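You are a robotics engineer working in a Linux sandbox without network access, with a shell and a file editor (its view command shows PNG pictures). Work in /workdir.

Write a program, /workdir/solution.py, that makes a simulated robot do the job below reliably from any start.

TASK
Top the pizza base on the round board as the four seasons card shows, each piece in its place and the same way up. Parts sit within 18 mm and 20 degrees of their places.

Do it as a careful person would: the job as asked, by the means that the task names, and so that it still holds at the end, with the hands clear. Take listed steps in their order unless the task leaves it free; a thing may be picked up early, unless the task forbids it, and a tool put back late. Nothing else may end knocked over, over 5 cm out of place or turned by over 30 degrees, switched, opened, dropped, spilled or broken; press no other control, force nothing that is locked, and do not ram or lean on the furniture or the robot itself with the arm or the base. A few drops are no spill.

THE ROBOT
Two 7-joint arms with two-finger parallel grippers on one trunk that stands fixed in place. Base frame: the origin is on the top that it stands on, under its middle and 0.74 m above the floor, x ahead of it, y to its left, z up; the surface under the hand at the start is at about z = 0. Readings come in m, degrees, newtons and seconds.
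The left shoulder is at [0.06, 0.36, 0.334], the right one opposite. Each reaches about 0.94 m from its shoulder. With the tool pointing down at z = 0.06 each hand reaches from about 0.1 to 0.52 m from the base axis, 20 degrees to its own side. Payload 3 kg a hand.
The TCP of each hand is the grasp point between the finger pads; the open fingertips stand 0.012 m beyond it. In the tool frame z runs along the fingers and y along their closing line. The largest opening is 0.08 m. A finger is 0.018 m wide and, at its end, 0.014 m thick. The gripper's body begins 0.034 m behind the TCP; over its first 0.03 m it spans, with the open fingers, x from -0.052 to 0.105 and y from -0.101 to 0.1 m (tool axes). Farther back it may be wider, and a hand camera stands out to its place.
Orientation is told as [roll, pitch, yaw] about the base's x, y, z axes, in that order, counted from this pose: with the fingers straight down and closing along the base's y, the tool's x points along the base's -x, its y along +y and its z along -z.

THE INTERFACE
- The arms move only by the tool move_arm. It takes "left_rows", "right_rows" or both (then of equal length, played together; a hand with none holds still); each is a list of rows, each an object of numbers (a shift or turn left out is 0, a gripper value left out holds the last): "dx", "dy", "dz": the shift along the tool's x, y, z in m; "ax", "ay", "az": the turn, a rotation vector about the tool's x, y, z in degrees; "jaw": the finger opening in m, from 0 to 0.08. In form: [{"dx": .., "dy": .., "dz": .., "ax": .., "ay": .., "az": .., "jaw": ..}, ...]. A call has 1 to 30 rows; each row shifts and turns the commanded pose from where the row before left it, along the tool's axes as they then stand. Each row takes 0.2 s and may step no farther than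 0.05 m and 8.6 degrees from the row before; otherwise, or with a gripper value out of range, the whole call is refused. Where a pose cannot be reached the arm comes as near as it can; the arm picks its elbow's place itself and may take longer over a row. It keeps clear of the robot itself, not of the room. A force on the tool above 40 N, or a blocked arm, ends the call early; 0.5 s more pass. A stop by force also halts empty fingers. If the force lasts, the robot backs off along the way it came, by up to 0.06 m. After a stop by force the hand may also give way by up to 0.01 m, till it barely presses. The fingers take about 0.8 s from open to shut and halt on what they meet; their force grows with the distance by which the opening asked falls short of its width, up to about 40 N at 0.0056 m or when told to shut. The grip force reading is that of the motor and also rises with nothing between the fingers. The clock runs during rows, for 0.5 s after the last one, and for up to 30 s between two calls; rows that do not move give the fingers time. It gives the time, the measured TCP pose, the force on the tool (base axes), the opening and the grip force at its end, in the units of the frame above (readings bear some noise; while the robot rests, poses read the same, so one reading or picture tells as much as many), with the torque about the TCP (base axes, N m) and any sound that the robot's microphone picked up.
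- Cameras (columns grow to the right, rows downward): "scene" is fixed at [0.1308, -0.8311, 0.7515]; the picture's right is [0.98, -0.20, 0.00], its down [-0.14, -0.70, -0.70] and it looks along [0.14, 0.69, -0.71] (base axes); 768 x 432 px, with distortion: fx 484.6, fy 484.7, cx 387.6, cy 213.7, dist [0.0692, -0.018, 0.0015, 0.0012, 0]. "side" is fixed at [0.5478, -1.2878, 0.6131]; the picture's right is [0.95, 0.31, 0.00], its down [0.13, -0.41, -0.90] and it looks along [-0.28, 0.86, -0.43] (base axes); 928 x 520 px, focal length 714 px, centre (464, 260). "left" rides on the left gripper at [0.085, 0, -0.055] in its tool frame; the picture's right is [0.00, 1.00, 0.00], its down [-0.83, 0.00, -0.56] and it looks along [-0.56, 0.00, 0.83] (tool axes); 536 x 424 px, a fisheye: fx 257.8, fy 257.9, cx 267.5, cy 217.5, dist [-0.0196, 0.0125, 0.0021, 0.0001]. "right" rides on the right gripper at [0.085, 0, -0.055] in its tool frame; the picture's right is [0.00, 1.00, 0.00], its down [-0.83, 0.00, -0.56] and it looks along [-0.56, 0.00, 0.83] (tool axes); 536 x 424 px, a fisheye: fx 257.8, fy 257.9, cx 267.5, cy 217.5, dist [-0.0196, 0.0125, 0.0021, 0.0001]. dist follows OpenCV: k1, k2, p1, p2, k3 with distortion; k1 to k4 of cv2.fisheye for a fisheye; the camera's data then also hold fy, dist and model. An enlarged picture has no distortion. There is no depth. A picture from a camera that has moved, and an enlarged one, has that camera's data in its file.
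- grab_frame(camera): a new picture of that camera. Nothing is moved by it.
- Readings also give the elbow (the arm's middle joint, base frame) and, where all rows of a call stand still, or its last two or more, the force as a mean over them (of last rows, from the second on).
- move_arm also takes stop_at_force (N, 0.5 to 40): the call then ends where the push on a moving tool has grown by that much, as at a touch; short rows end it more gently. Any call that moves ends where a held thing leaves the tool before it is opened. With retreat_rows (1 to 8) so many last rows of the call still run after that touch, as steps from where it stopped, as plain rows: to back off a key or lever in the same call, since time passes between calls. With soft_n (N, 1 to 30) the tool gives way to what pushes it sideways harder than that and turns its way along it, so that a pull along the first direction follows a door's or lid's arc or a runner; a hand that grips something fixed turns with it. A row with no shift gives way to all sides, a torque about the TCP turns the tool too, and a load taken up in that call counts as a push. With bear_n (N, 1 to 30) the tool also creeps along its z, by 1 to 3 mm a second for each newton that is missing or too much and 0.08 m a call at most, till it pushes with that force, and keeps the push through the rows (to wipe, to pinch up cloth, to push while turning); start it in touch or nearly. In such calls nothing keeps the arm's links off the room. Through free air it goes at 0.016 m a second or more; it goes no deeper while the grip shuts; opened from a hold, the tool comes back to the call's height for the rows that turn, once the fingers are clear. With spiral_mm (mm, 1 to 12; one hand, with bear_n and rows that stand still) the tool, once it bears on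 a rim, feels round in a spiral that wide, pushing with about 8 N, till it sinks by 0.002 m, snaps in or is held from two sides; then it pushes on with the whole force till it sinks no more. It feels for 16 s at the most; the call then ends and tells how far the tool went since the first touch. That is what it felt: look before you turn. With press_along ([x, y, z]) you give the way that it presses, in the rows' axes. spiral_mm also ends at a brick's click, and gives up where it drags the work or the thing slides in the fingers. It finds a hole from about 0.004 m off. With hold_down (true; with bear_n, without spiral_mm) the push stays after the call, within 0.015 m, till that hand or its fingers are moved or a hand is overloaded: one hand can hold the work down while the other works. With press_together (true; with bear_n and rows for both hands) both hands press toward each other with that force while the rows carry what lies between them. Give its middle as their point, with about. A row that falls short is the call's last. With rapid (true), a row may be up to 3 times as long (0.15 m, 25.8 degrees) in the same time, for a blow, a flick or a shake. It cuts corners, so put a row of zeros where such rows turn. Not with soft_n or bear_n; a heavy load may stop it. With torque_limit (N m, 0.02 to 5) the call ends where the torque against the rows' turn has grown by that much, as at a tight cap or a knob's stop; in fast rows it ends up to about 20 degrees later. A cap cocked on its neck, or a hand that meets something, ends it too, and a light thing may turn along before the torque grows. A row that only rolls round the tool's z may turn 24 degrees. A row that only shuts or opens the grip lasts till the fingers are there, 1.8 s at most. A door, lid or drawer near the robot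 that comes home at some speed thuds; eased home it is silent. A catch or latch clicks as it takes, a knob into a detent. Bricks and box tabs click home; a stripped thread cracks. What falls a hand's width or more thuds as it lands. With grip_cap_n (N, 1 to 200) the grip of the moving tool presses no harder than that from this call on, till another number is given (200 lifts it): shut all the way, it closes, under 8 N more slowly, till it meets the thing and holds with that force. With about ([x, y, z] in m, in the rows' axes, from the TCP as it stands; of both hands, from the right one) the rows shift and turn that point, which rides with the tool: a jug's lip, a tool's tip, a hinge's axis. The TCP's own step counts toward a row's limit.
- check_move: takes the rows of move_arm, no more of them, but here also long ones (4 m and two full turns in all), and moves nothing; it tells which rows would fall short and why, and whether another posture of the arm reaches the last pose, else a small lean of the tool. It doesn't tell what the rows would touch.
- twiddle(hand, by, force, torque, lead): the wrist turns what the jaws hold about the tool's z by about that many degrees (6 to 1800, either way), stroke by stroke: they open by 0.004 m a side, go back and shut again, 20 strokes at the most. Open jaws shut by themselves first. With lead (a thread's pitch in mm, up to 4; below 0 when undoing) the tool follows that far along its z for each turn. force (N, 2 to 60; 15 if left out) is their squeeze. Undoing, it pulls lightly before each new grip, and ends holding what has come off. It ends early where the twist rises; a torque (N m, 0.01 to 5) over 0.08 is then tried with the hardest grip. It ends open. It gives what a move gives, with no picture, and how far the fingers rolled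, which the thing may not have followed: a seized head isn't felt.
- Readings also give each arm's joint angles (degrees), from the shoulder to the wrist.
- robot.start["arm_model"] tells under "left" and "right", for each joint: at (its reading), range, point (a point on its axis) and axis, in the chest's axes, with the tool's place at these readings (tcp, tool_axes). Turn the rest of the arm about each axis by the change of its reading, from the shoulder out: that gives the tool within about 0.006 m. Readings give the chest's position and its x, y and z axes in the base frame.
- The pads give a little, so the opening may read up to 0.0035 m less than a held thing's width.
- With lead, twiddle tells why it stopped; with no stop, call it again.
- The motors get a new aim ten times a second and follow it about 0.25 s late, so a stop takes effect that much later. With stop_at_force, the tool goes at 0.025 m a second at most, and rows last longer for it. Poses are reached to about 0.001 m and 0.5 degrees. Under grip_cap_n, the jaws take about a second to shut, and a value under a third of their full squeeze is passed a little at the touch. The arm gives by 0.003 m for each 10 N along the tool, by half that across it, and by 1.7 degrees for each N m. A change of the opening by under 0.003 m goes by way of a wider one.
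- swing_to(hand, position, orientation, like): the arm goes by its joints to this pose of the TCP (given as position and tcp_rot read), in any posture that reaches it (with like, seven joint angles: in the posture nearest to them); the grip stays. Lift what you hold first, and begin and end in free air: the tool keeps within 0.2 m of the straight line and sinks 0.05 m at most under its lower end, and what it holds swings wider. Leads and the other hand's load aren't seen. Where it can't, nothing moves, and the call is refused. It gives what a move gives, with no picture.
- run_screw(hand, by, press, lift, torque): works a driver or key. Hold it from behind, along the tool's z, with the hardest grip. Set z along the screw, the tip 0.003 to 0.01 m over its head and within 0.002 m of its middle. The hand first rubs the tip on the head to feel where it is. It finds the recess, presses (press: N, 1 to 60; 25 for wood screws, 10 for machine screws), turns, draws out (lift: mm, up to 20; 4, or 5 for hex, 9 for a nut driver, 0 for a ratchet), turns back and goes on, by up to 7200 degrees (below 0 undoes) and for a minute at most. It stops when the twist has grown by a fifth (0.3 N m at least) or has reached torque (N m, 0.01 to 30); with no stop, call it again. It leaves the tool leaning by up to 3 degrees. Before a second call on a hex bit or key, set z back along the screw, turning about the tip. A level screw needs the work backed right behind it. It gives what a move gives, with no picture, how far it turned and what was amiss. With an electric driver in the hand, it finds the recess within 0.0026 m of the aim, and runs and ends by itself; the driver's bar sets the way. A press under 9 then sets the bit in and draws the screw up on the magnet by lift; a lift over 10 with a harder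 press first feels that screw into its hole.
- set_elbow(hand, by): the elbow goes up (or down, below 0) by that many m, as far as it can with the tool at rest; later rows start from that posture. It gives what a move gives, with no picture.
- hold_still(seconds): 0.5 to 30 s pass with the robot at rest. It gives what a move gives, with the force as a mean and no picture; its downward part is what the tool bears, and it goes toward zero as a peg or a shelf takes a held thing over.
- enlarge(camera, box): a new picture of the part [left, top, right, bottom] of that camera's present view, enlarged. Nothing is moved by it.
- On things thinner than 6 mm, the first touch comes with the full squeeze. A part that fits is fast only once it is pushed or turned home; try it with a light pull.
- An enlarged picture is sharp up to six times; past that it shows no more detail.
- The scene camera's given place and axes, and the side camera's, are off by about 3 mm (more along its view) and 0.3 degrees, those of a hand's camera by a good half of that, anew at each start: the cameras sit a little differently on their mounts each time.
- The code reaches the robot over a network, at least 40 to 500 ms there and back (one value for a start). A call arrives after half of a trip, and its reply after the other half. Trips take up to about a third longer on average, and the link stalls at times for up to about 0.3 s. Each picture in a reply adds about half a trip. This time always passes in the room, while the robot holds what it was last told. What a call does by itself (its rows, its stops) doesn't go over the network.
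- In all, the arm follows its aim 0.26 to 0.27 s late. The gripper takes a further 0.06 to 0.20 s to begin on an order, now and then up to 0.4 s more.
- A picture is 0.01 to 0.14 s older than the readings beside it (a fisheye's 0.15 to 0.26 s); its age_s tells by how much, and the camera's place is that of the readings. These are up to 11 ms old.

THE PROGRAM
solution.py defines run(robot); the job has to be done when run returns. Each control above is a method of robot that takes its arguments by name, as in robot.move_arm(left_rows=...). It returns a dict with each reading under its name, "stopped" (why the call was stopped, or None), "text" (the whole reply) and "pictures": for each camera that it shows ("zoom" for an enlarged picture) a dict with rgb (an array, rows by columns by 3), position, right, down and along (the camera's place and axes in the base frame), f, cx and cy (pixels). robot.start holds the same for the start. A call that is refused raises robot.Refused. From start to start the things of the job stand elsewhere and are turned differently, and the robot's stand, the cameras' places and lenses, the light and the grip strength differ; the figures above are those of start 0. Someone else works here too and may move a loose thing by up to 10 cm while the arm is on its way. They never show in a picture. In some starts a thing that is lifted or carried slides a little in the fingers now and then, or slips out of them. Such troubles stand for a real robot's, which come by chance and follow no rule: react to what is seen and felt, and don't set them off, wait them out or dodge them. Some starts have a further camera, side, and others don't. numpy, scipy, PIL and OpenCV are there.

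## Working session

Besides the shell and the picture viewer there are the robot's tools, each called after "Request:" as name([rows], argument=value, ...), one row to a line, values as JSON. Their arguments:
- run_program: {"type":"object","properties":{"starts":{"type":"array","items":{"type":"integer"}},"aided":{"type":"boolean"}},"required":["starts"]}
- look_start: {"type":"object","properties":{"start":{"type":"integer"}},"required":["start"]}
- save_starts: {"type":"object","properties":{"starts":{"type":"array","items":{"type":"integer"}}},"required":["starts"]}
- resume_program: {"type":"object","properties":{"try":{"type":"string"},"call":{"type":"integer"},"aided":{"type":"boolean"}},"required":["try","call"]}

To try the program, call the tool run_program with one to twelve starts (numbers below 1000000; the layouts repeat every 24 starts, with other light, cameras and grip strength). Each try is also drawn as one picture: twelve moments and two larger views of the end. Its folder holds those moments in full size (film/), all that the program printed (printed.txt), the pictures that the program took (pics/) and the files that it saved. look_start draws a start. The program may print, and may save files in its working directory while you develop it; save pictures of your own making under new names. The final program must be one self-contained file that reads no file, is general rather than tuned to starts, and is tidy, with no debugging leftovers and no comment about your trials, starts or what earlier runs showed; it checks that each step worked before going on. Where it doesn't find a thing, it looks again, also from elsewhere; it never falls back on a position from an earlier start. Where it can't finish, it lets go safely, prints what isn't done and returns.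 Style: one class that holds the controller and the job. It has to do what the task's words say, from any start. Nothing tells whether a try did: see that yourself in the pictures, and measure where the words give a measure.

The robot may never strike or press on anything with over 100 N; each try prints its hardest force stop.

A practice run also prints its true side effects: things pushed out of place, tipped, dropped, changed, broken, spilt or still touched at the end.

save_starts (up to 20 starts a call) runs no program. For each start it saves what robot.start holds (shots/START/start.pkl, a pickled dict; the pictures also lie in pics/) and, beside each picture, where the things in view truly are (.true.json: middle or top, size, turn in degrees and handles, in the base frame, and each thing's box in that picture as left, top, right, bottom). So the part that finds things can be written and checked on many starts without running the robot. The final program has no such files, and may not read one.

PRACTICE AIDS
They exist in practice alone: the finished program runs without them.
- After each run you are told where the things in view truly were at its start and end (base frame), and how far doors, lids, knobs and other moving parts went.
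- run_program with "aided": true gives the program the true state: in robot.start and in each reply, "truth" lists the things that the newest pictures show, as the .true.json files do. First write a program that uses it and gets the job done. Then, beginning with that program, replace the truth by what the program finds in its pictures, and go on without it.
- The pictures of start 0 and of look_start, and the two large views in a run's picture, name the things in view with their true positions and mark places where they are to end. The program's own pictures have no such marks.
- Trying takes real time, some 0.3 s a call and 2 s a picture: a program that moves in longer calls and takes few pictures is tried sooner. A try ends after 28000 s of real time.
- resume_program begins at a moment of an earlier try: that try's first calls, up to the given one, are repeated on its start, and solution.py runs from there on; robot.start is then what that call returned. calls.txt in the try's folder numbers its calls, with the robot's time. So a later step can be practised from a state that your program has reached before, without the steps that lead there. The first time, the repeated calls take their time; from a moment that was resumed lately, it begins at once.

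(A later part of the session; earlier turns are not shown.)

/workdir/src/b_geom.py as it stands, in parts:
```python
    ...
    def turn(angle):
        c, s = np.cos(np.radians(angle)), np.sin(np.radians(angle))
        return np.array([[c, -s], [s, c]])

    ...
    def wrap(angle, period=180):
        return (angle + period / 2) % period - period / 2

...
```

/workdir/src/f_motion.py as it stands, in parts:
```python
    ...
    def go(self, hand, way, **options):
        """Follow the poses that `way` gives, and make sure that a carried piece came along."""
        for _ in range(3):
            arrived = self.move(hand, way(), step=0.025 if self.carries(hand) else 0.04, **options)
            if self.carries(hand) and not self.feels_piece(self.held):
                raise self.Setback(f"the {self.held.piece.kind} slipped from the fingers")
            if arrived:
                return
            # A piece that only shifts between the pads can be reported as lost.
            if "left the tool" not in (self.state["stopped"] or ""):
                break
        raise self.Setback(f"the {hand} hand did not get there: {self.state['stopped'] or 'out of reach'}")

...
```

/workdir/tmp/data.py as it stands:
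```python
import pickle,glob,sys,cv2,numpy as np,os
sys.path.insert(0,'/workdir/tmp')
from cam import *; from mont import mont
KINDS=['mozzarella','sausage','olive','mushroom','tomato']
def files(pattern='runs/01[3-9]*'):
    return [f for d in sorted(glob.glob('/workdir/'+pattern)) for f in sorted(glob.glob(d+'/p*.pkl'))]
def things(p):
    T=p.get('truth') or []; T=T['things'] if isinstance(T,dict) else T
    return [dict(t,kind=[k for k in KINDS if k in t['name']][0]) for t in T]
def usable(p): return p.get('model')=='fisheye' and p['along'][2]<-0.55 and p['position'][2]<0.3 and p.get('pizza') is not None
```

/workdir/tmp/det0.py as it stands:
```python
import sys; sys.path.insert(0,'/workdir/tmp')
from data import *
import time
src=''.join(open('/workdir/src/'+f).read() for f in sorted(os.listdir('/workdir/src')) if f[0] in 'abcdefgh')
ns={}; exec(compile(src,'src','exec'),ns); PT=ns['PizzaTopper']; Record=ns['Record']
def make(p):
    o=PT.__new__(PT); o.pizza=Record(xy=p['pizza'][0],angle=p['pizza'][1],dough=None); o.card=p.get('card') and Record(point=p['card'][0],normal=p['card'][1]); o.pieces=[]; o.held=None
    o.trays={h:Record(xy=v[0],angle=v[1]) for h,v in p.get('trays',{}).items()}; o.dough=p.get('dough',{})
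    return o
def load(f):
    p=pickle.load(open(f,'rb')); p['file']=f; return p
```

View /workdir/tmp/a.png

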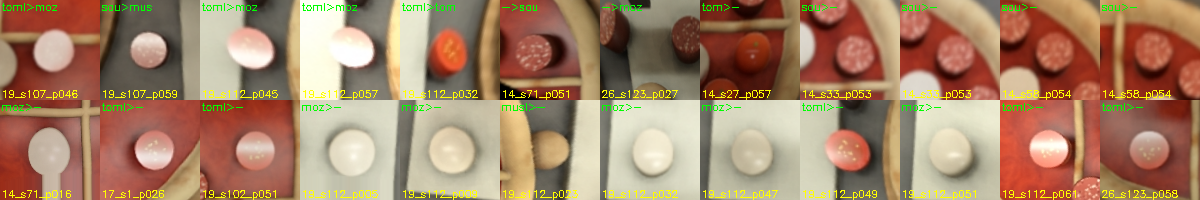

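```bash
cd /workdir && cat > tmp/build.sh <<'EOF'
cd /workdir && cat src/[a-h]_*.py tmp/dev_log.py tmp/dev_truth.py $@ > solution.py && python3 -m py_compile solution.py
EOF
bash tmp/build.sh && echo ok
```

```text
ok
```

Request:
run_program(starts=[200,201,202,203], aided=true)

```text
start 200: the program ran to its end; ended at 469 s after 266 calls; force stops 0; side effects: none; picture: runs/028_start200/film.png
truly, at the start (base frame, m): mozzarella slice middle [0.283, -0.459, 0.015], turned -90.0 degrees; sausage slice middle [0.349, -0.459, 0.014], turned -53.0 degrees; sausage slice middle [0.415, -0.459, 0.014], turned -16.0 degrees; sausage slice middle [0.481, -0.458, 0.014], turned 21.0 degrees; mozzarella slice middle [0.268, 0.09, 0.015], turned -24.0 degrees; black olive middle [0.334, 0.097, 0.017], turned 13.0 degrees; black olive middle [0.4, 0.104, 0.017], turned 50.0 degrees; black olive middle [0.465, 0.111, 0.017], turned 87.0 degrees; mozzarella slice middle [0.272, 0.026, 0.015], turned 36.0 degrees; mushroom cap middle [0.338, 0.033, 0.016], turned 73.0 degrees; mushroom cap middle [0.403, 0.04, 0.016], turned 110.0 degrees; mushroom cap middle [0.469, 0.047, 0.016], turned 147.0 degrees; mozzarella slice middle [0.286, -0.395, 0.015], turned 90.0 degrees; tomato half middle [0.352, -0.395, 0.016], turned 127.0 degrees; tomato half middle [0.418, -0.395, 0.016], turned 164.0 degrees; tomato half middle [0.484, -0.394, 0.016], turned -159.0 degrees
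truly, at the end (base frame, m): mozzarella slice middle [0.391, -0.218, 0.027], turned -134.0 degrees; sausage slice middle [0.384, -0.265, 0.026], turned 23.0 degrees; sausage slice middle [0.422, -0.25, 0.026], turned -52.0 degrees; sausage slice middle [0.444, -0.21, 0.026], turned 34.0 degrees; mozzarella slice middle [0.389, -0.154, 0.027], turned -24.0 degrees; black olive middle [0.384, -0.098, 0.029], turned -90.0 degrees; black olive middle [0.419, -0.123, 0.029], turned -94.0 degrees; black olive middle [0.443, -0.16, 0.029], turned 90.0 degrees; mozzarella slice middle [0.323, -0.154, 0.027], turned 36.0 degrees; mushroom cap middle [0.29, -0.12, 0.028], turned 32.0 degrees; mushroom cap middle [0.329, -0.096, 0.028], turned 9.0 degrees; mushroom cap middle [0.269, -0.161, 0.028], turned 162.0 degrees; mozzarella slice middle [0.325, -0.217, 0.027], turned 51.0 degrees; tomato half middle [0.294, -0.245, 0.028], turned 160.0 degrees; tomato half middle [0.331, -0.268, 0.028], turned -108.0 degrees; tomato half middle [0.27, -0.209, 0.028], turned -165.0 degrees
All 16 pieces lie in their places.

start 201: the program ran to its end; ended at 537 s after 299 calls; force stops 0; side effects: none; picture: runs/028_start201/film.png
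truly, at the start (base frame, m): mozzarella slice middle [0.267, -0.485, 0.015], turned -91.0 degrees; sausage slice middle [0.333, -0.486, 0.014], turned -54.0 degrees; sausage slice middle [0.399, -0.487, 0.014], turned -17.0 degrees; sausage slice middle [0.465, -0.489, 0.014], turned 20.0 degrees; mozzarella slice middle [0.191, 0.086, 0.015], turned -23.0 degrees; black olive middle [0.257, 0.094, 0.017], turned 14.0 degrees; black olive middle [0.322, 0.102, 0.017], turned 51.0 degrees; black olive middle [0.388, 0.11, 0.017], turned 88.0 degrees; mozzarella slice middle [0.196, 0.022, 0.015], turned 37.0 degrees; mushroom cap middle [0.261, 0.03, 0.016], turned 74.0 degrees; mushroom cap middle [0.327, 0.038, 0.016], turned 111.0 degrees; mushroom cap middle [0.392, 0.046, 0.016], turned 148.0 degrees; mozzarella slice middle [0.271, -0.421, 0.015], turned 89.0 degrees; tomato half middle [0.337, -0.422, 0.016], turned 126.0 degrees; tomato half middle [0.403, -0.423, 0.016], turned 163.0 degrees; tomato half middle [0.469, -0.425, 0.016], turned -160.0 degrees
truly, at the end (base frame, m): mozzarella slice middle [0.389, -0.216, 0.027], turned -135.0 degrees; sausage slice middle [0.386, -0.268, 0.026], turned -10.0 degrees; sausage slice middle [0.424, -0.252, 0.026], turned -89.0 degrees; sausage slice middle [0.446, -0.214, 0.026], turned 36.0 degrees; mozzarella slice middle [0.387, -0.153, 0.027], turned -23.0 degrees; black olive middle [0.445, -0.158, 0.029], turned -93.0 degrees; black olive middle [0.385, -0.099, 0.029], turned 90.0 degrees; black olive middle [0.423, -0.122, 0.029], turned 92.0 degrees; mozzarella slice middle [0.322, -0.153, 0.027], turned 69.0 degrees; mushroom cap middle [0.294, -0.119, 0.028], turned 37.0 degrees; mushroom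 cap middle [0.328, -0.097, 0.028], turned 7.0 degrees; mushroom cap middle [0.267, -0.16, 0.028], turned 160.0 degrees; mozzarella slice middle [0.325, -0.217, 0.027], turned 49.0 degrees; tomato half middle [0.295, -0.249, 0.028], turned 158.0 degrees; tomato half middle [0.33, -0.271, 0.028], turned -155.0 degrees; tomato half middle [0.27, -0.211, 0.028], turned -160.0 degrees
Setback: the right hand did not get there: out of reach.
All 16 pieces lie in their places.

start 202: the program ran to its end; ended at 523 s after 274 calls; force stops 0; side effects: none; picture: runs/028_start202/film.png
truly, at the start (base frame, m): mozzarella slice middle [0.28, -0.464, 0.015], turned -92.0 degrees; sausage slice middle [0.346, -0.466, 0.014], turned -55.0 degrees; sausage slice middle [0.412, -0.468, 0.014], turned -18.0 degrees; sausage slice middle [0.478, -0.47, 0.014], turned 19.0 degrees; mozzarella slice middle [0.189, 0.112, 0.015], turned -33.0 degrees; black olive middle [0.255, 0.108, 0.017], turned 4.0 degrees; black olive middle [0.321, 0.104, 0.017], turned 41.0 degrees; black olive middle [0.387, 0.1, 0.017], turned 78.0 degrees; mozzarella slice middle [0.182, 0.048, 0.015], turned 27.0 degrees; mushroom cap middle [0.248, 0.044, 0.016], turned 64.0 degrees; mushroom cap middle [0.314, 0.04, 0.016], turned 101.0 degrees; mushroom cap middle [0.38, 0.036, 0.016], turned 138.0 degrees; mozzarella slice middle [0.284, -0.4, 0.015], turned 88.0 degrees; tomato half middle [0.35, -0.402, 0.016], turned 125.0 degrees; tomato half middle [0.416, -0.404, 0.016], turned 162.0 degrees; tomato half middle [0.482, -0.406, 0.016], turned -161.0 degrees
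truly, at the end (base frame, m): mozzarella slice middle [0.39, -0.219, 0.027], turned -136.0 degrees; sausage slice middle [0.384, -0.27, 0.026], turned 21.0 degrees; sausage slice middle [0.424, -0.252, 0.026], turned -53.0 degrees; sausage slice middle [0.447, -0.212, 0.026], turned 32.0 degrees; mozzarella slice middle [0.39, -0.152, 0.027], turned -82.0 degrees; black olive middle [0.444, -0.156, 0.029], turned -90.0 degrees; black olive middle [0.381, -0.097, 0.029], turned -89.0 degrees; black olive middle [0.42, -0.119, 0.029], turned 87.0 degrees; mozzarella slice middle [0.323, -0.153, 0.027], turned 55.0 degrees; mushroom cap middle [0.268, -0.158, 0.028], turned 76.0 degrees; mushroom cap middle [0.29, -0.114, 0.028], turned 65.0 degrees; mushroom cap middle [0.331, -0.096, 0.028], turned 35.0 degrees; mozzarella slice middle [0.323, -0.219, 0.027], turned 68.0 degrees; tomato half middle [0.291, -0.248, 0.028], turned 158.0 degrees; tomato half middle [0.328, -0.274, 0.028], turned -109.0 degrees; tomato half middle [0.27, -0.216, 0.028], turned -169.0 degrees
All 16 pieces lie in their places.

start 203: the program ran to its end; ended at 570 s after 277 calls; force stops 0; side effects: none; picture: runs/028_start203/film.png
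truly, at the start (base frame, m): mozzarella slice middle [0.257, -0.49, 0.015], turned -87.0 degrees; sausage slice middle [0.323, -0.487, 0.014], turned -50.0 degrees; sausage slice middle [0.389, -0.484, 0.014], turned -13.0 degrees; sausage slice middle [0.455, -0.481, 0.014], turned 24.0 degrees; mozzarella slice middle [0.232, 0.116, 0.015], turned -35.0 degrees; black olive middle [0.297, 0.11, 0.017], turned 2.0 degrees; black olive middle [0.363, 0.103, 0.017], turned 39.0 degrees; black olive middle [0.429, 0.097, 0.017], turned 76.0 degrees; mozzarella slice middle [0.223, 0.052, 0.015], turned 25.0 degrees; mushroom cap middle [0.288, 0.046, 0.016], turned 62.0 degrees; mushroom cap middle [0.354, 0.04, 0.016], turned 99.0 degrees; mushroom cap middle [0.42, 0.034, 0.016], turned 136.0 degrees; mozzarella slice middle [0.257, -0.426, 0.015], turned 93.0 degrees; tomato half middle [0.323, -0.423, 0.016], turned 130.0 degrees; tomato half middle [0.389, -0.42, 0.016], turned 167.0 degrees; tomato half middle [0.455, -0.417, 0.016], turned -156.0 degrees
truly, at the end (base frame, m): mozzarella slice middle [0.39, -0.219, 0.027], turned -130.0 degrees; sausage slice middle [0.447, -0.212, 0.026], turned -38.0 degrees; sausage slice middle [0.385, -0.271, 0.026], turned 63.0 degrees; sausage slice middle [0.419, -0.25, 0.026], turned -12.0 degrees; mozzarella slice middle [0.39, -0.153, 0.027], turned -36.0 degrees; black olive middle [0.445, -0.159, 0.029], turned 91.0 degrees; black olive middle [0.382, -0.094, 0.029], turned -88.0 degrees; black olive middle [0.42, -0.12, 0.029], turned 87.0 degrees; mozzarella slice middle [0.323, -0.152, 0.027], turned 30.0 degrees; mushroom cap middle [0.292, -0.118, 0.028], turned 30.0 degrees; mushroom cap middle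 [0.33, -0.096, 0.028], turned -5.0 degrees; mushroom cap middle [0.268, -0.158, 0.028], turned 151.0 degrees; mozzarella slice middle [0.323, -0.219, 0.027], turned 53.0 degrees; tomato half middle [0.295, -0.249, 0.028], turned 162.0 degrees; tomato half middle [0.335, -0.277, 0.028], turned -95.0 degrees; tomato half middle [0.269, -0.212, 0.028], turned -156.0 degrees
Setback: the sausage is no longer under the hand.
All 16 pieces lie in their places.
```

View /workdir/runs/028_start201/film.png

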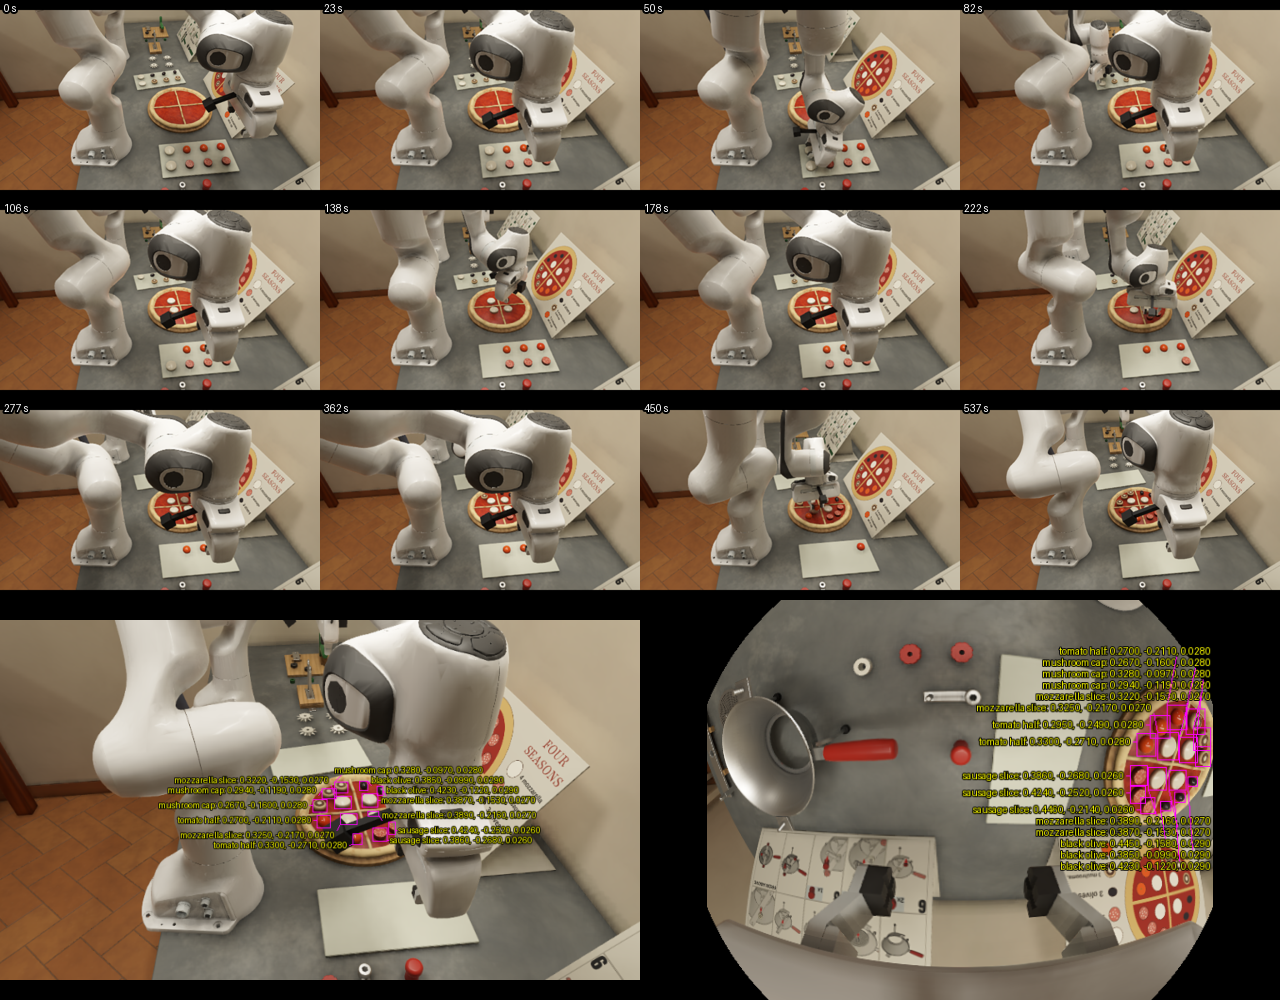

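```bash
cd /workdir/runs/028_start201 && ls | grep -v '^p[0-9]' ; ls film; grep -n -B8 -A8 RECOVER log.txt | cut -c1-330; df -h /workdir | tail -1
```

```text
calls.txt
film
film.png
log.txt
pics
printed.txt
solution.py
00_0s.png
01_23s.png
02_50s.png
03_82s.png
04_106s.png
05_138s.png
06_178s.png
07_222s.png
08_277s.png
09_362s.png
10_450s.png
11_537s.png
394-   sees toma(402,-424)
395-249 move_arm move<take<take<transfer t=441.6 right rows=11 pos=[0.4018, -0.4244, 0.024] rot=[0.2, 17.7, 0.0] F=[0.8, -0.5, -0.5] gap=0.0439 g=0.1 q=[116, -28, -134, 149, -44, 38, 22] {'stop_at_force': 3}
396-250 move_arm move<shut<take<take t=443.4 right rows=1 pos=[0.4015, -0.4241, 0.0237] rot=[-0.1, 17.7, -0.1] F=[0.1, -0.5, -0.4] gap=0.0290 g=5.0 q=[116, -28, -134, 149, -44, 38, 23] {'grip_cap_n': 7}
397-251 move_arm move<go<travel<view t=447.2 right rows=16 pos=[0.3391, -0.1663, 0.0673] rot=[-0.4, 18.0, 95.7] F=[-0.1, 0.3, 0.3] gap=0.0290 g=5.0 q=[142, -24, -111, 155, -62, 45, -8] {}
398-252 grab_frame snap<snap<view<look {'camera': 'right'}
399-   picture 68
400-   sees mozz(388,-217) toma(295,-249) mozz(325,-217) saus(445,-215) saus(385,-268) saus(422,-252)
401-253 move_arm move<go<travel<lower t=449.5 right rows=6 pos=[0.3324, -0.2344, 0.0689] rot=[-0.4, 17.9, 95.6] F=[-0.5, 0.1, -0.9] gap=0.0290 g=4.7 q=[124, -15, -103, 163, -63, 36, -15] {}
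402:   RECOVER the right hand did not get there: out of reach
403-254 move_arm move<go<travel<lower t=453.1 right rows=15 pos=[0.4029, -0.4233, 0.0459] rot=[-0.4, 18.2, 0.5] F=[0.0, 0.9, 0.0] gap=0.0290 g=4.8 q=[111, -25, -128, 150, -40, 41, 20] {}
404-255 move_arm move<lower<put_back<recover t=455.1 right rows=7 pos=[0.403, -0.423, 0.0271] rot=[-0.3, 18.2, 0.0] F=[-0.3, 0.0, 0.1] gap=0.0290 g=4.9 q=[115, -28, -133, 148, -44, 39, 23] {'stop_at_force': 2.5}
405-256 move_arm move<let_go<put_back<recover t=456.5 right rows=1 pos=[0.403, -0.4231, 0.0271] rot=[-0.3, 18.2, 0.0] F=[-0.3, 0.2, 0.1] gap=0.0340 g=0.0 q=[115, -28, -133, 149, -44, 39, 23] {}
406-257 move_arm move<let_go<put_back<recover t=457.8 right rows=3 pos=[0.4021, -0.4228, 0.0501] rot=[-0.4, 18.2, 0.0] F=[0.1, -0.9, 0.5] gap=0.0340 g=0.1 q=[110, -24, -127, 150, -39, 41, 19] {}
407-258 move_arm move<go<travel<view t=460.2 right rows=7 pos=[0.3933, -0.4235, 0.2053] rot=[-0.2, 0.3, 0.3] F=[0.0, -0.2, -0.4] gap=0.0601 g=0.1 q=[123, 36, -128, 163, 38, 48, -38] {}
408-259 grab_frame snap<snap<view<look {'camera': 'right'}
409-   picture 69
410-   sees toma(404,-424) toma(468,-426) saus(424,-254) mozz(326,-218) mozz(390,-218) toma(296,-251) saus(446,-217) saus(386,-271)
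/dev/vda        252G  5.0G   77G   7% /
```

```bash
cd /workdir/runs && for d in 028_start200 028_start201 028_start202 028_start203; do echo $d; for h in right left; do grep " $h rows" $d/log.txt | grep -o "q=\[[^]]*\]" | tr -d 'q=[]' | python3 -c "
import sys,numpy as np
Q=np.array([[float(v) for v in l.split(',')] for l in sys.stdin]); print('  $h',Q.min(0).astype(int),Q.max(0).astype(int))"; done; done; grep " right rows" 028_start201/log.txt | sed 's/ F=.*q=/ /; s/move_arm move<//; s/{.*//' | awk 'NR>8 && NR<60' | cut -c1-170; python3 -c "
import pickle
s=pickle.load(open('/workdir/shots/0/start.pkl','rb'))
print([j['range'] for j in s['arm_model']['right']['joints']] if isinstance(s['arm_model']['right'],dict) and 'joints' in s['arm_model']['right'] else s['arm_model']['right'])"
```

```text
028_start200
  right [ -31  -41 -142  140  -42   -2  -67] [143  40  40 172  78  59  64]
  left [  8 -40  -5  95 -47   0 -20] [ 59  44  41 165   6  55  93]
028_start201
  right [ -32  -51 -143  137  -63    2  -76] [147  40  41 172  55  66  64]
  left [ 32 -49 -39  94 -47  -4 -88] [ 93  44  14 171  57  63  90]
028_start202
  right [ -34  -40 -142  141  -49   -3  -68] [143  40  44 172  80  58  64]
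  left [ 30 -52 -55  87 -47   0 -81] [ 98  46  19 172  57  64  90]
028_start203
  right [-30 -38 -36 141 -59   3 -68] [ 38  24  35 172  40  58  64]
  left [ 19 -42 -18  85 -47  -4 -71] [ 68  47  22 171  16  64  90]
27 shut<take<take t=47.8 right rows=1 pos=[0.2721, -0.4203, 0.0245] rot=[0.1, 30.0, -0.1] [-25, 12, 10, 165, -17, 34, 2] 
28 shut<take<take t=49.9 right rows=1 pos=[0.2721, -0.4203, 0.0245] rot=[0.1, 30.0, 0.0] [-25, 12, 10, 165, -17, 34, 2] 
29 shut<take<take t=50.9 right rows=1 pos=[0.2721, -0.4203, 0.0245] rot=[0.1, 30.0, -0.1] [-25, 12, 10, 165, -17, 34, 2] 
30 shut<take<take t=53.3 right rows=1 pos=[0.2721, -0.4203, 0.0245] rot=[0.1, 30.0, -0.1] [-25, 12, 10, 165, -17, 34, 2] 
31 shut<take<take t=54.3 right rows=1 pos=[0.2721, -0.4203, 0.0244] rot=[0.1, 30.0, -0.1] [-25, 12, 10, 165, -17, 34, 2] 
32 shut<take<take t=56.5 right rows=1 pos=[0.2721, -0.4203, 0.0244] rot=[0.1, 30.0, -0.1] [-25, 12, 10, 165, -17, 34, 2] 
33 shut<take<take t=57.6 right rows=1 pos=[0.2721, -0.4202, 0.0244] rot=[0.1, 30.0, -0.1] [-25, 12, 10, 165, -17, 34, 2] 
34 shut<take<take t=60.2 right rows=1 pos=[0.2721, -0.4202, 0.0243] rot=[0.1, 30.0, -0.1] [-25, 12, 10, 165, -17, 33, 2] 
35 go<travel<view t=63.6 right rows=14 pos=[0.392, -0.2402, 0.0729] rot=[0.0, 30.2, -39.7] [-16, 12, 27, 151, 27, 42, 27] 
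37 go<travel<lower t=65.7 right rows=4 pos=[0.3252, -0.2167, 0.0569] rot=[0.0, 30.2, -39.7] [-13, 10, 32, 160, 38, 34, 23] 
38 lower<lay<transfer t=67.8 right rows=7 pos=[0.3253, -0.2167, 0.0375] rot=[0.0, 30.2, -39.7] [-12, 14, 31, 159, 38, 30, 22] 
39 let_go<lay<transfer t=68.8 right rows=1 pos=[0.3251, -0.2169, 0.0376] rot=[0.0, 30.2, -40.3] [-13, 14, 31, 159, 38, 30, 22] 
40 let_go<lay<transfer t=70.0 right rows=3 pos=[0.3258, -0.2163, 0.0604] rot=[0.0, 30.1, -40.3] [-13, 9, 32, 160, 39, 35, 23] 
41 go<travel<view t=72.0 right rows=7 pos=[0.3577, -0.2217, 0.1116] rot=[-0.1, 0.0, -40.3] [-11, -9, 41, 168, 18, 19, 53] 
43 go<travel<park t=76.2 right rows=12 pos=[0.3273, -0.5731, 0.2718] rot=[0.2, -0.1, 0.1] [-32, -33, -7, 160, -4, 53, -35] 
61 go<travel<view t=108.3 right rows=8 pos=[0.307, -0.4842, 0.1092] rot=[-0.1, 9.9, -0.1] [-28, -12, 3, 172, -8, 29, -18] 
63 go<travel<take t=111.0 right rows=5 pos=[0.2681, -0.4852, 0.0545] rot=[-0.1, 24.0, -0.3] [-32, 3, 4, 168, -21, 32, -7] 
65 take<take<transfer t=114.1 right rows=10 pos=[0.269, -0.4838, 0.0246] rot=[-0.1, 24.0, -0.3] [-31, 11, 2, 166, -27, 27, -2] 
66 shut<take<take t=116.1 right rows=1 pos=[0.269, -0.4838, 0.0246] rot=[-0.1, 23.9, -0.3] [-31, 11, 2, 166, -27, 27, -2] 
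67 shut<take<take t=117.1 right rows=1 pos=[0.269, -0.4838, 0.0246] rot=[-0.1, 23.9, -0.3] [-31, 11, 2, 166, -27, 27, -2] 
68 shut<take<take t=119.1 right rows=1 pos=[0.269, -0.4838, 0.0245] rot=[-0.1, 23.9, -0.2] [-31, 11, 2, 166, -27, 27, -2] 
69 shut<take<take t=120.4 right rows=1 pos=[0.269, -0.4838, 0.0245] rot=[-0.1, 23.9, -0.2] [-31, 11, 2, 166, -27, 27, -2] 
70 shut<take<take t=122.2 right rows=1 pos=[0.2691, -0.4838, 0.0245] rot=[-0.1, 23.9, -0.2] [-31, 11, 2, 166, -27, 27, -2] 
71 shut<take<take t=123.2 right rows=1 pos=[0.2691, -0.4838, 0.0244] rot=[-0.1, 23.9, -0.2] [-31, 11, 2, 166, -27, 27, -2] 
72 shut<take<take t=125.2 right rows=1 pos=[0.2692, -0.4838, 0.0244] rot=[-0.1, 23.9, -0.2] [-31, 11, 2, 166, -27, 27, -2] 
73 go<travel<view t=129.1 right rows=16 pos=[0.4118, -0.239, 0.074] rot=[-0.1, 24.2, -44.0] [-14, 12, 26, 151, 26, 36, 33] 
75 go<travel<lower t=131.1 right rows=3 pos=[0.3875, -0.217, 0.0569] rot=[-0.1, 24.2, -43.9] [-12, 13, 29, 154, 30, 30, 33] 
76 lower<lay<transfer t=133.6 right rows=7 pos=[0.3899, -0.2173, 0.0365] rot=[-0.1, 24.2, -43.9] [-11, 18, 28, 152, 29, 27, 33] 
77 let_go<lay<transfer t=134.6 right rows=1 pos=[0.3899, -0.2173, 0.0364] rot=[-0.1, 24.2, -43.9] [-11, 18, 28, 152, 29, 27, 33] 
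78 let_go<lay<transfer t=135.8 right rows=3 pos=[0.3895, -0.2167, 0.0582] rot=[0.0, 24.1, -44.0] [-12, 13, 28, 153, 30, 30, 33] 
79 go<travel<view t=137.8 right rows=7 pos=[0.3934, -0.2226, 0.1108] rot=[0.2, -0.3, -44.3] [-6, -3, 30, 164, 4, 19, 64] 
81 go<travel<park t=142.1 right rows=12 pos=[0.328, -0.5735, 0.2719] rot=[0.2, -0.4, -0.3] [-23, -34, -16, 160, -11, 54, -30] 
103 go<travel<view t=179.9 right rows=8 pos=[0.4172, -0.4721, 0.1126] rot=[-0.4, -0.2, 35.3] [-3, -1, -15, 161, -1, 20, -52] 
105 go<travel<take t=182.4 right rows=5 pos=[0.398, -0.4902, 0.0512] rot=[-0.4, -0.2, 35.8] [-8, 12, -9, 161, 14, 7, -67] 
107 take<take<transfer t=185.6 right rows=10 pos=[0.3972, -0.4891, 0.0223] rot=[-0.4, -0.2, 35.8] [-14, 18, -2, 160, 18, 2, -70] 
108 shut<take<take t=187.5 right rows=1 pos=[0.3969, -0.4885, 0.0228] rot=[-0.4, -0.2, 35.8] [-14, 18, -2, 160, 18, 2, -70] 
109 go<travel<view t=191.3 right rows=16 pos=[0.4182, -0.2355, 0.0743] rot=[0.4, -0.3, -36.3] [33, 8, -12, 159, 7, 12, 50] 
111 go<travel<lower t=192.8 right rows=2 pos=[0.4209, -0.25, 0.0557] rot=[0.4, -0.3, -36.2] [29, 12, -10, 159, 12, 9, 44] 
112 lower<lay<transfer t=194.8 right rows=7 pos=[0.4216, -0.25, 0.0357] rot=[0.3, -0.3, -36.3] [26, 16, -6, 158, 15, 6, 42] 
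113 let_go<lay<transfer t=195.9 right rows=1 pos=[0.4216, -0.25, 0.0357] rot=[0.3, -0.3, -36.3] [26, 16, -6, 158, 15, 6, 42] 
114 let_go<lay<transfer t=197.1 right rows=3 pos=[0.4209, -0.2495, 0.0583] rot=[0.3, -0.3, -36.3] [30, 11, -10, 159, 11, 10, 45] 
115 go<travel<view t=198.5 right rows=4 pos=[0.4183, -0.2364, 0.1094] rot=[0.3, -0.3, -36.3] [35, 0, -16, 160, 0, 19, 56] 
117 go<travel<view t=202.9 right rows=11 pos=[0.3517, -0.4741, 0.11] rot=[-0.2, -0.3, 35.5] [18, -12, -48, 171, -27, 19, -38] 
119 go<travel<take t=205.7 right rows=5 pos=[0.3305, -0.4895, 0.0509] rot=[-0.2, 5.7, 31.8] [16, 8, -38, 170, -1, 7, -53] 
121 take<take<transfer t=208.7 right rows=9 pos=[0.331, -0.4892, 0.0262] rot=[-0.2, 5.7, 31.8] [1, 14, -20, 168, 8, 2, -58] 
122 shut<take<take t=210.6 right rows=1 pos=[0.3309, -0.4892, 0.0259] rot=[-0.2, 5.8, 31.5] [1, 14, -20, 168, 8, 2, -58] 
123 go<travel<view t=215.1 right rows=19 pos=[0.3814, -0.1733, 0.0746] rot=[-0.1, 5.8, 75.5] [58, 8, -26, 158, -2, 19, -41] 
125 go<travel<lower t=217.4 right rows=5 pos=[0.3836, -0.2716, 0.0609] rot=[-0.5, 6.2, 75.5] [50, 8, -32, 165, -7, 12, -51] 
126 lower<lay<transfer t=219.4 right rows=7 pos=[0.3844, -0.2714, 0.0405] rot=[-0.5, 6.2, 75.5] [44, 13, -25, 164, 0, 8, -55] 
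127 let_go<lay<transfer t=220.5 right rows=1 pos=[0.3845, -0.2714, 0.0405] rot=[-0.5, 6.2, 75.5] [44, 13, -25, 164, 0, 8, -55] 
128 let_go<lay<transfer t=221.7 right rows=3 pos=[0.3843, -0.2719, 0.0626] rot=[-0.6, 6.2, 75.5] [50, 7, -32, 165, -8, 12, -50] 
{'at': [-14.16, -29.94, -0.14, 145.76, -0.08, 64.18, -14.27], 'range': [[-164.0, 164.0], [-99.0, 99.0], [-164.0, 164.0], [6.0, 174.0], [-164.0, 164.0], [-33.0, 179.0], [-209.0, 119.0]], 'point': [[0.06, -0.36, 0.0], [0.06, -0.36, 0.0], [-0.0929, -0.3214, 0.2739], [-0.0237, -0.3391, 0.315], [0.3462, -0.4331, 0.222], [0.3462, -0.4331, 0.222], [0.4315, -0.4548, 0.115]], 'axis': [[0.0, 0.0, 1.0], [0.2446, 0.9696, 0.0], [-0.4839, 0.1221, 0.8665], [0.2467, 0.9691, 0.0012], [0.8725, -0.2216, -0.4356], [0.2461, 0.9692, -0.0001], [0.0, -0.0001, -1.0]], 'slides': [False, False, False, False, False, False, False], 'tcp': [0.4315, -0.4548, 0.015], 'tool_axes': [[-1.0, -0.0005, 0.0], [-0.0005, 1.0, -0.0001], [0.0, -0.0001, -1.0]]}
```

```bash
cd /workdir/runs && grep -E "^25[1-3]" 028_start201/calls.txt | cut -c1-400; grep -B12 "^251 " 028_start201/log.txt | grep PLAN; grep -A14 "^258 " 028_start201/log.txt | cut -c1-220 | tail -8; sed -n '/^26[3-9] /p' 028_start201/log.txt | cut -c1-200; for d in 028*; do echo $d $(grep -c "shut<" $d/log.txt) $(grep -c "SOUND" $d/log.txt); done; grep -h "shut<" 028*/log.txt | grep "grip_cap_n': 1}" | grep -o "gap=.* g=[0-9.]*" | tr '\n' ' ' | sed 's/gap=0.0//g; s/ g=/:/g'
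```

```text
251 447.2 s move_arm
252 447.4 s grab_frame
253 449.5 s move_arm
   PLAN tomato right [ 0.403 -0.424] cost 4.41 lean 18 hold 0.002 take_yaw 0 lay_yaw 96 lay_z 0.026
   sees toma(404,-423) toma(468,-425)
   PLAN tomato right [ 0.404 -0.423] cost 4.6 lean 6 hold 0.0024 take_yaw -28 lay_yaw 8 lay_z 0.0303
262 move_arm move<go<travel<take t=467.5 right rows=5 pos=[0.4056, -0.423, 0.059] rot=[-0.3, 6.0, -27.9] F=[-0.2, -0.8, -0.8] gap=0.0440 g=0.0 q=[51, 17, -52, 158, 42, 24, -14] {'grip_cap_n': 200}
263 grab_frame snap<snap<take<take {'camera': 'right'}
   picture 71
   sees toma(403,-423)
264 move_arm move<take<take<transfer t=470.9 right rows=11 pos=[0.405, -0.4216, 0.026] rot=[-0.3, 6.0, -27.9] F=[0.5, 0.6, -0.1] gap=0.0440 g=0.0 q=[41, 24, -40, 154, 55, 22, -23] {'stop_at_force': 3}
265 move_arm move<shut<take<take t=472.7 right rows=1 pos=[0.405, -0.4215, 0.0259] rot=[-0.3, 6.0, -27.9] F=[0.6, 0.9, -0.3] gap=0.0280 g=9.8 q=[41, 24, -40, 154, 55, 22, -23] {'grip_cap_n': 7}
263 grab_frame snap<snap<take<take {'camera': 'right'}
264 move_arm move<take<take<transfer t=470.9 right rows=11 pos=[0.405, -0.4216, 0.026] rot=[-0.3, 6.0, -27.9] F=[0.5, 0.6, -0.1] gap=0.0440 g=0.0 q=[41, 24, -40, 154, 55, 22, -23] {'stop_at_force': 3}
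265 move_arm move<shut<take<take t=472.7 right rows=1 pos=[0.405, -0.4215, 0.0259] rot=[-0.3, 6.0, -27.9] F=[0.6, 0.9, -0.3] gap=0.0280 g=9.8 q=[41, 24, -40, 154, 55, 22, -23] {'grip_cap_n': 7}
266 move_arm move<go<travel<view t=476.1 right rows=14 pos=[0.3902, -0.2164, 0.0732] rot=[0.0, 6.0, 8.1] F=[0.1, -1.4, -0.1] gap=0.0280 g=8.9 q=[75, 10, -46, 158, 25, 23, -3] {}
267 grab_frame snap<snap<view<look {'camera': 'right'}
268 move_arm move<go<travel<lower t=478.9 right rows=5 pos=[0.33, -0.2701, 0.0662] rot=[-0.2, 6.1, 8.1] F=[-0.8, -0.5, -0.4] gap=0.0280 g=8.7 q=[77, 0, -58, 172, 4, 14, 6] {}
269 move_arm move<lower<lay<transfer t=480.9 right rows=7 pos=[0.3289, -0.2711, 0.046] rot=[-0.2, 6.1, 8.1] F=[-0.3, -0.3, 0.8] gap=0.0280 g=9.4 q=[68, 9, -39, 169, 38, 12, -17] {'stop_at_force': 2.5}
028_start200 22 0
028_start201 39 0
028_start202 28 0
028_start203 26 0
368:0.7 355:1.2 345:5.5 322:6.6 339:2.1 356:0.8 332:6.3 366:1.0 360:0.7 350:1.5 363:0.7 346:1.6 350:0.8 339:1.3 353:0.8 359:0.2 352:0.8 348:5.3 361:0.5 351:0.8 365:0.8 348:6.3 344:0.5 340:1.1 366:0.5 366:0.9 369:0.9 354:1.1 347:5.6 358:0.9 363:0.9 334:7.4 354:5.6 353:1.2 337:5.2 364:0.9 364:0.7 359:0.8 359:1.0 329:4.7 338:3.9 
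```

```bash
cd /workdir && python3 - <<'EOF'
s=open('src/f_motion.py').read()
s=s.replace('''            # A piece that only shifts between the pads can be reported as lost.
            if "left the tool" not in (self.state["stopped"] or ""):
                break
''','''            # The arm may only have lagged, and a piece that shifts between the pads can be reported as lost.
            if self.state["stopped"] and "left the tool" not in self.state["stopped"]:
                break
''')
open('src/f_motion.py','w').write(s)
EOF
cat > tmp/score.py <<'EOF'
# scores aided runs from the truth beside the last pictures; lists setbacks and detector errors
from det0 import *
P={'mozzarella':[(a*32,b*32) for a in(1,-1) for b in(1,-1)]}
for k,(a,b) in dict(olive=(1,1),sausage=(1,-1),mushroom=(-1,1),tomato=(-1,-1)).items(): P[k]=[(a*x,b*y) for x,y in((86,26),(63.5,63.5),(26,86))]
import re
for d in sorted(d for pat in sys.argv[1:] for d in glob.glob('/workdir/runs/'+pat)):
    fs=sorted(glob.glob(d+'/p[0-9]*.pkl')); log=open(d+'/log.txt').read()
    L=[load(f) for f in fs[-6:]]; T=max((things(p) for p in L),key=len); line=''
    if T:
        c,a=L[-1]['pizza']; worst=0; ang=0
        for k,pl in P.items():
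            for q in pl:
                goal=c+PT.turn(a)@np.array(q)/1000; t=min((t for t in T if t['kind']==k),key=lambda t:np.linalg.norm(t['centre'][:2]-goal),default=None)
                if t is None: worst=999; continue
                worst=max(worst,np.linalg.norm(t['centre'][:2]-goal)*1000)
                if k=='olive': ang=max(ang,abs(PT.wrap(t['yaw']-90-a)))
        line='n=%d worst %.1f mm, olive %.0f deg, tilt %.0f, pizza %s %.1f'%(len(T),worst,ang,max(t['tilt'] for t in T),(c*1000).round(),a)
    print(os.path.basename(d),line,'| pics',len(fs),'plans',log.count('PLAN'),'stops',[s[:40] for s in re.findall('STOP (.*)',log)],'sounds',log.count('SOUND'),re.findall('RECOVER (.*)',log))
EOF
bash tmp/build.sh; cd tmp; python3 score.py '028*'
```

```text
028_start200 n=16 worst 41.8 mm, olive 4 deg, tilt 1, pizza [ 355. -185.] -0.0 | pics 77 plans 16 stops ['stopped in row 7 (left hand): the force ', 'stopped in row 7 (right hand): the force', 'stopped in row 7 (left hand): the force ', 'stopped in row 7 (left hand): the force ', 'stopped in row 7 (left hand): the force '] sounds 0 []
028_start201 n=16 worst 44.4 mm, olive 3 deg, tilt 1, pizza [ 356. -187.] -0.2 | pics 82 plans 17 stops ['stopped in row 7 (right hand): the force', 'stopped in row 7 (left hand): the force ', 'stopped in row 7 (left hand): the force ', 'stopped in row 7 (left hand): the force '] sounds 0 ['the right hand did not get there: out of reach']
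028_start202 n=16 worst 42.8 mm, olive 3 deg, tilt 0, pizza [ 355. -186.] -0.3 | pics 78 plans 16 stops ['stopped in row 7 (right hand): the force', 'stopped in row 7 (right hand): the force', 'stopped in row 7 (left hand): the force ', 'stopped in row 7 (left hand): the force ', 'stopped in row 11 (right hand): the forc'] sounds 0 []
028_start203 n=16 worst 44.2 mm, olive 3 deg, tilt 0, pizza [ 357. -186.] -0.0 | pics 80 plans 17 stops ['stopped in row 7 (right hand): the force', 'stopped in row 10 (left hand): the force', 'stopped in row 1 (left hand): the held t', 'stopped in row 7 (left hand): the force ', 'stopped in row 7 (right hand): the force', 'stopped in row 7 (left hand): the force ', 'stopped in row 7 (left hand): the force ', 'stopped in row 7 (left hand): the force '] sounds 0 ['the sausage is no longer under the hand']
```

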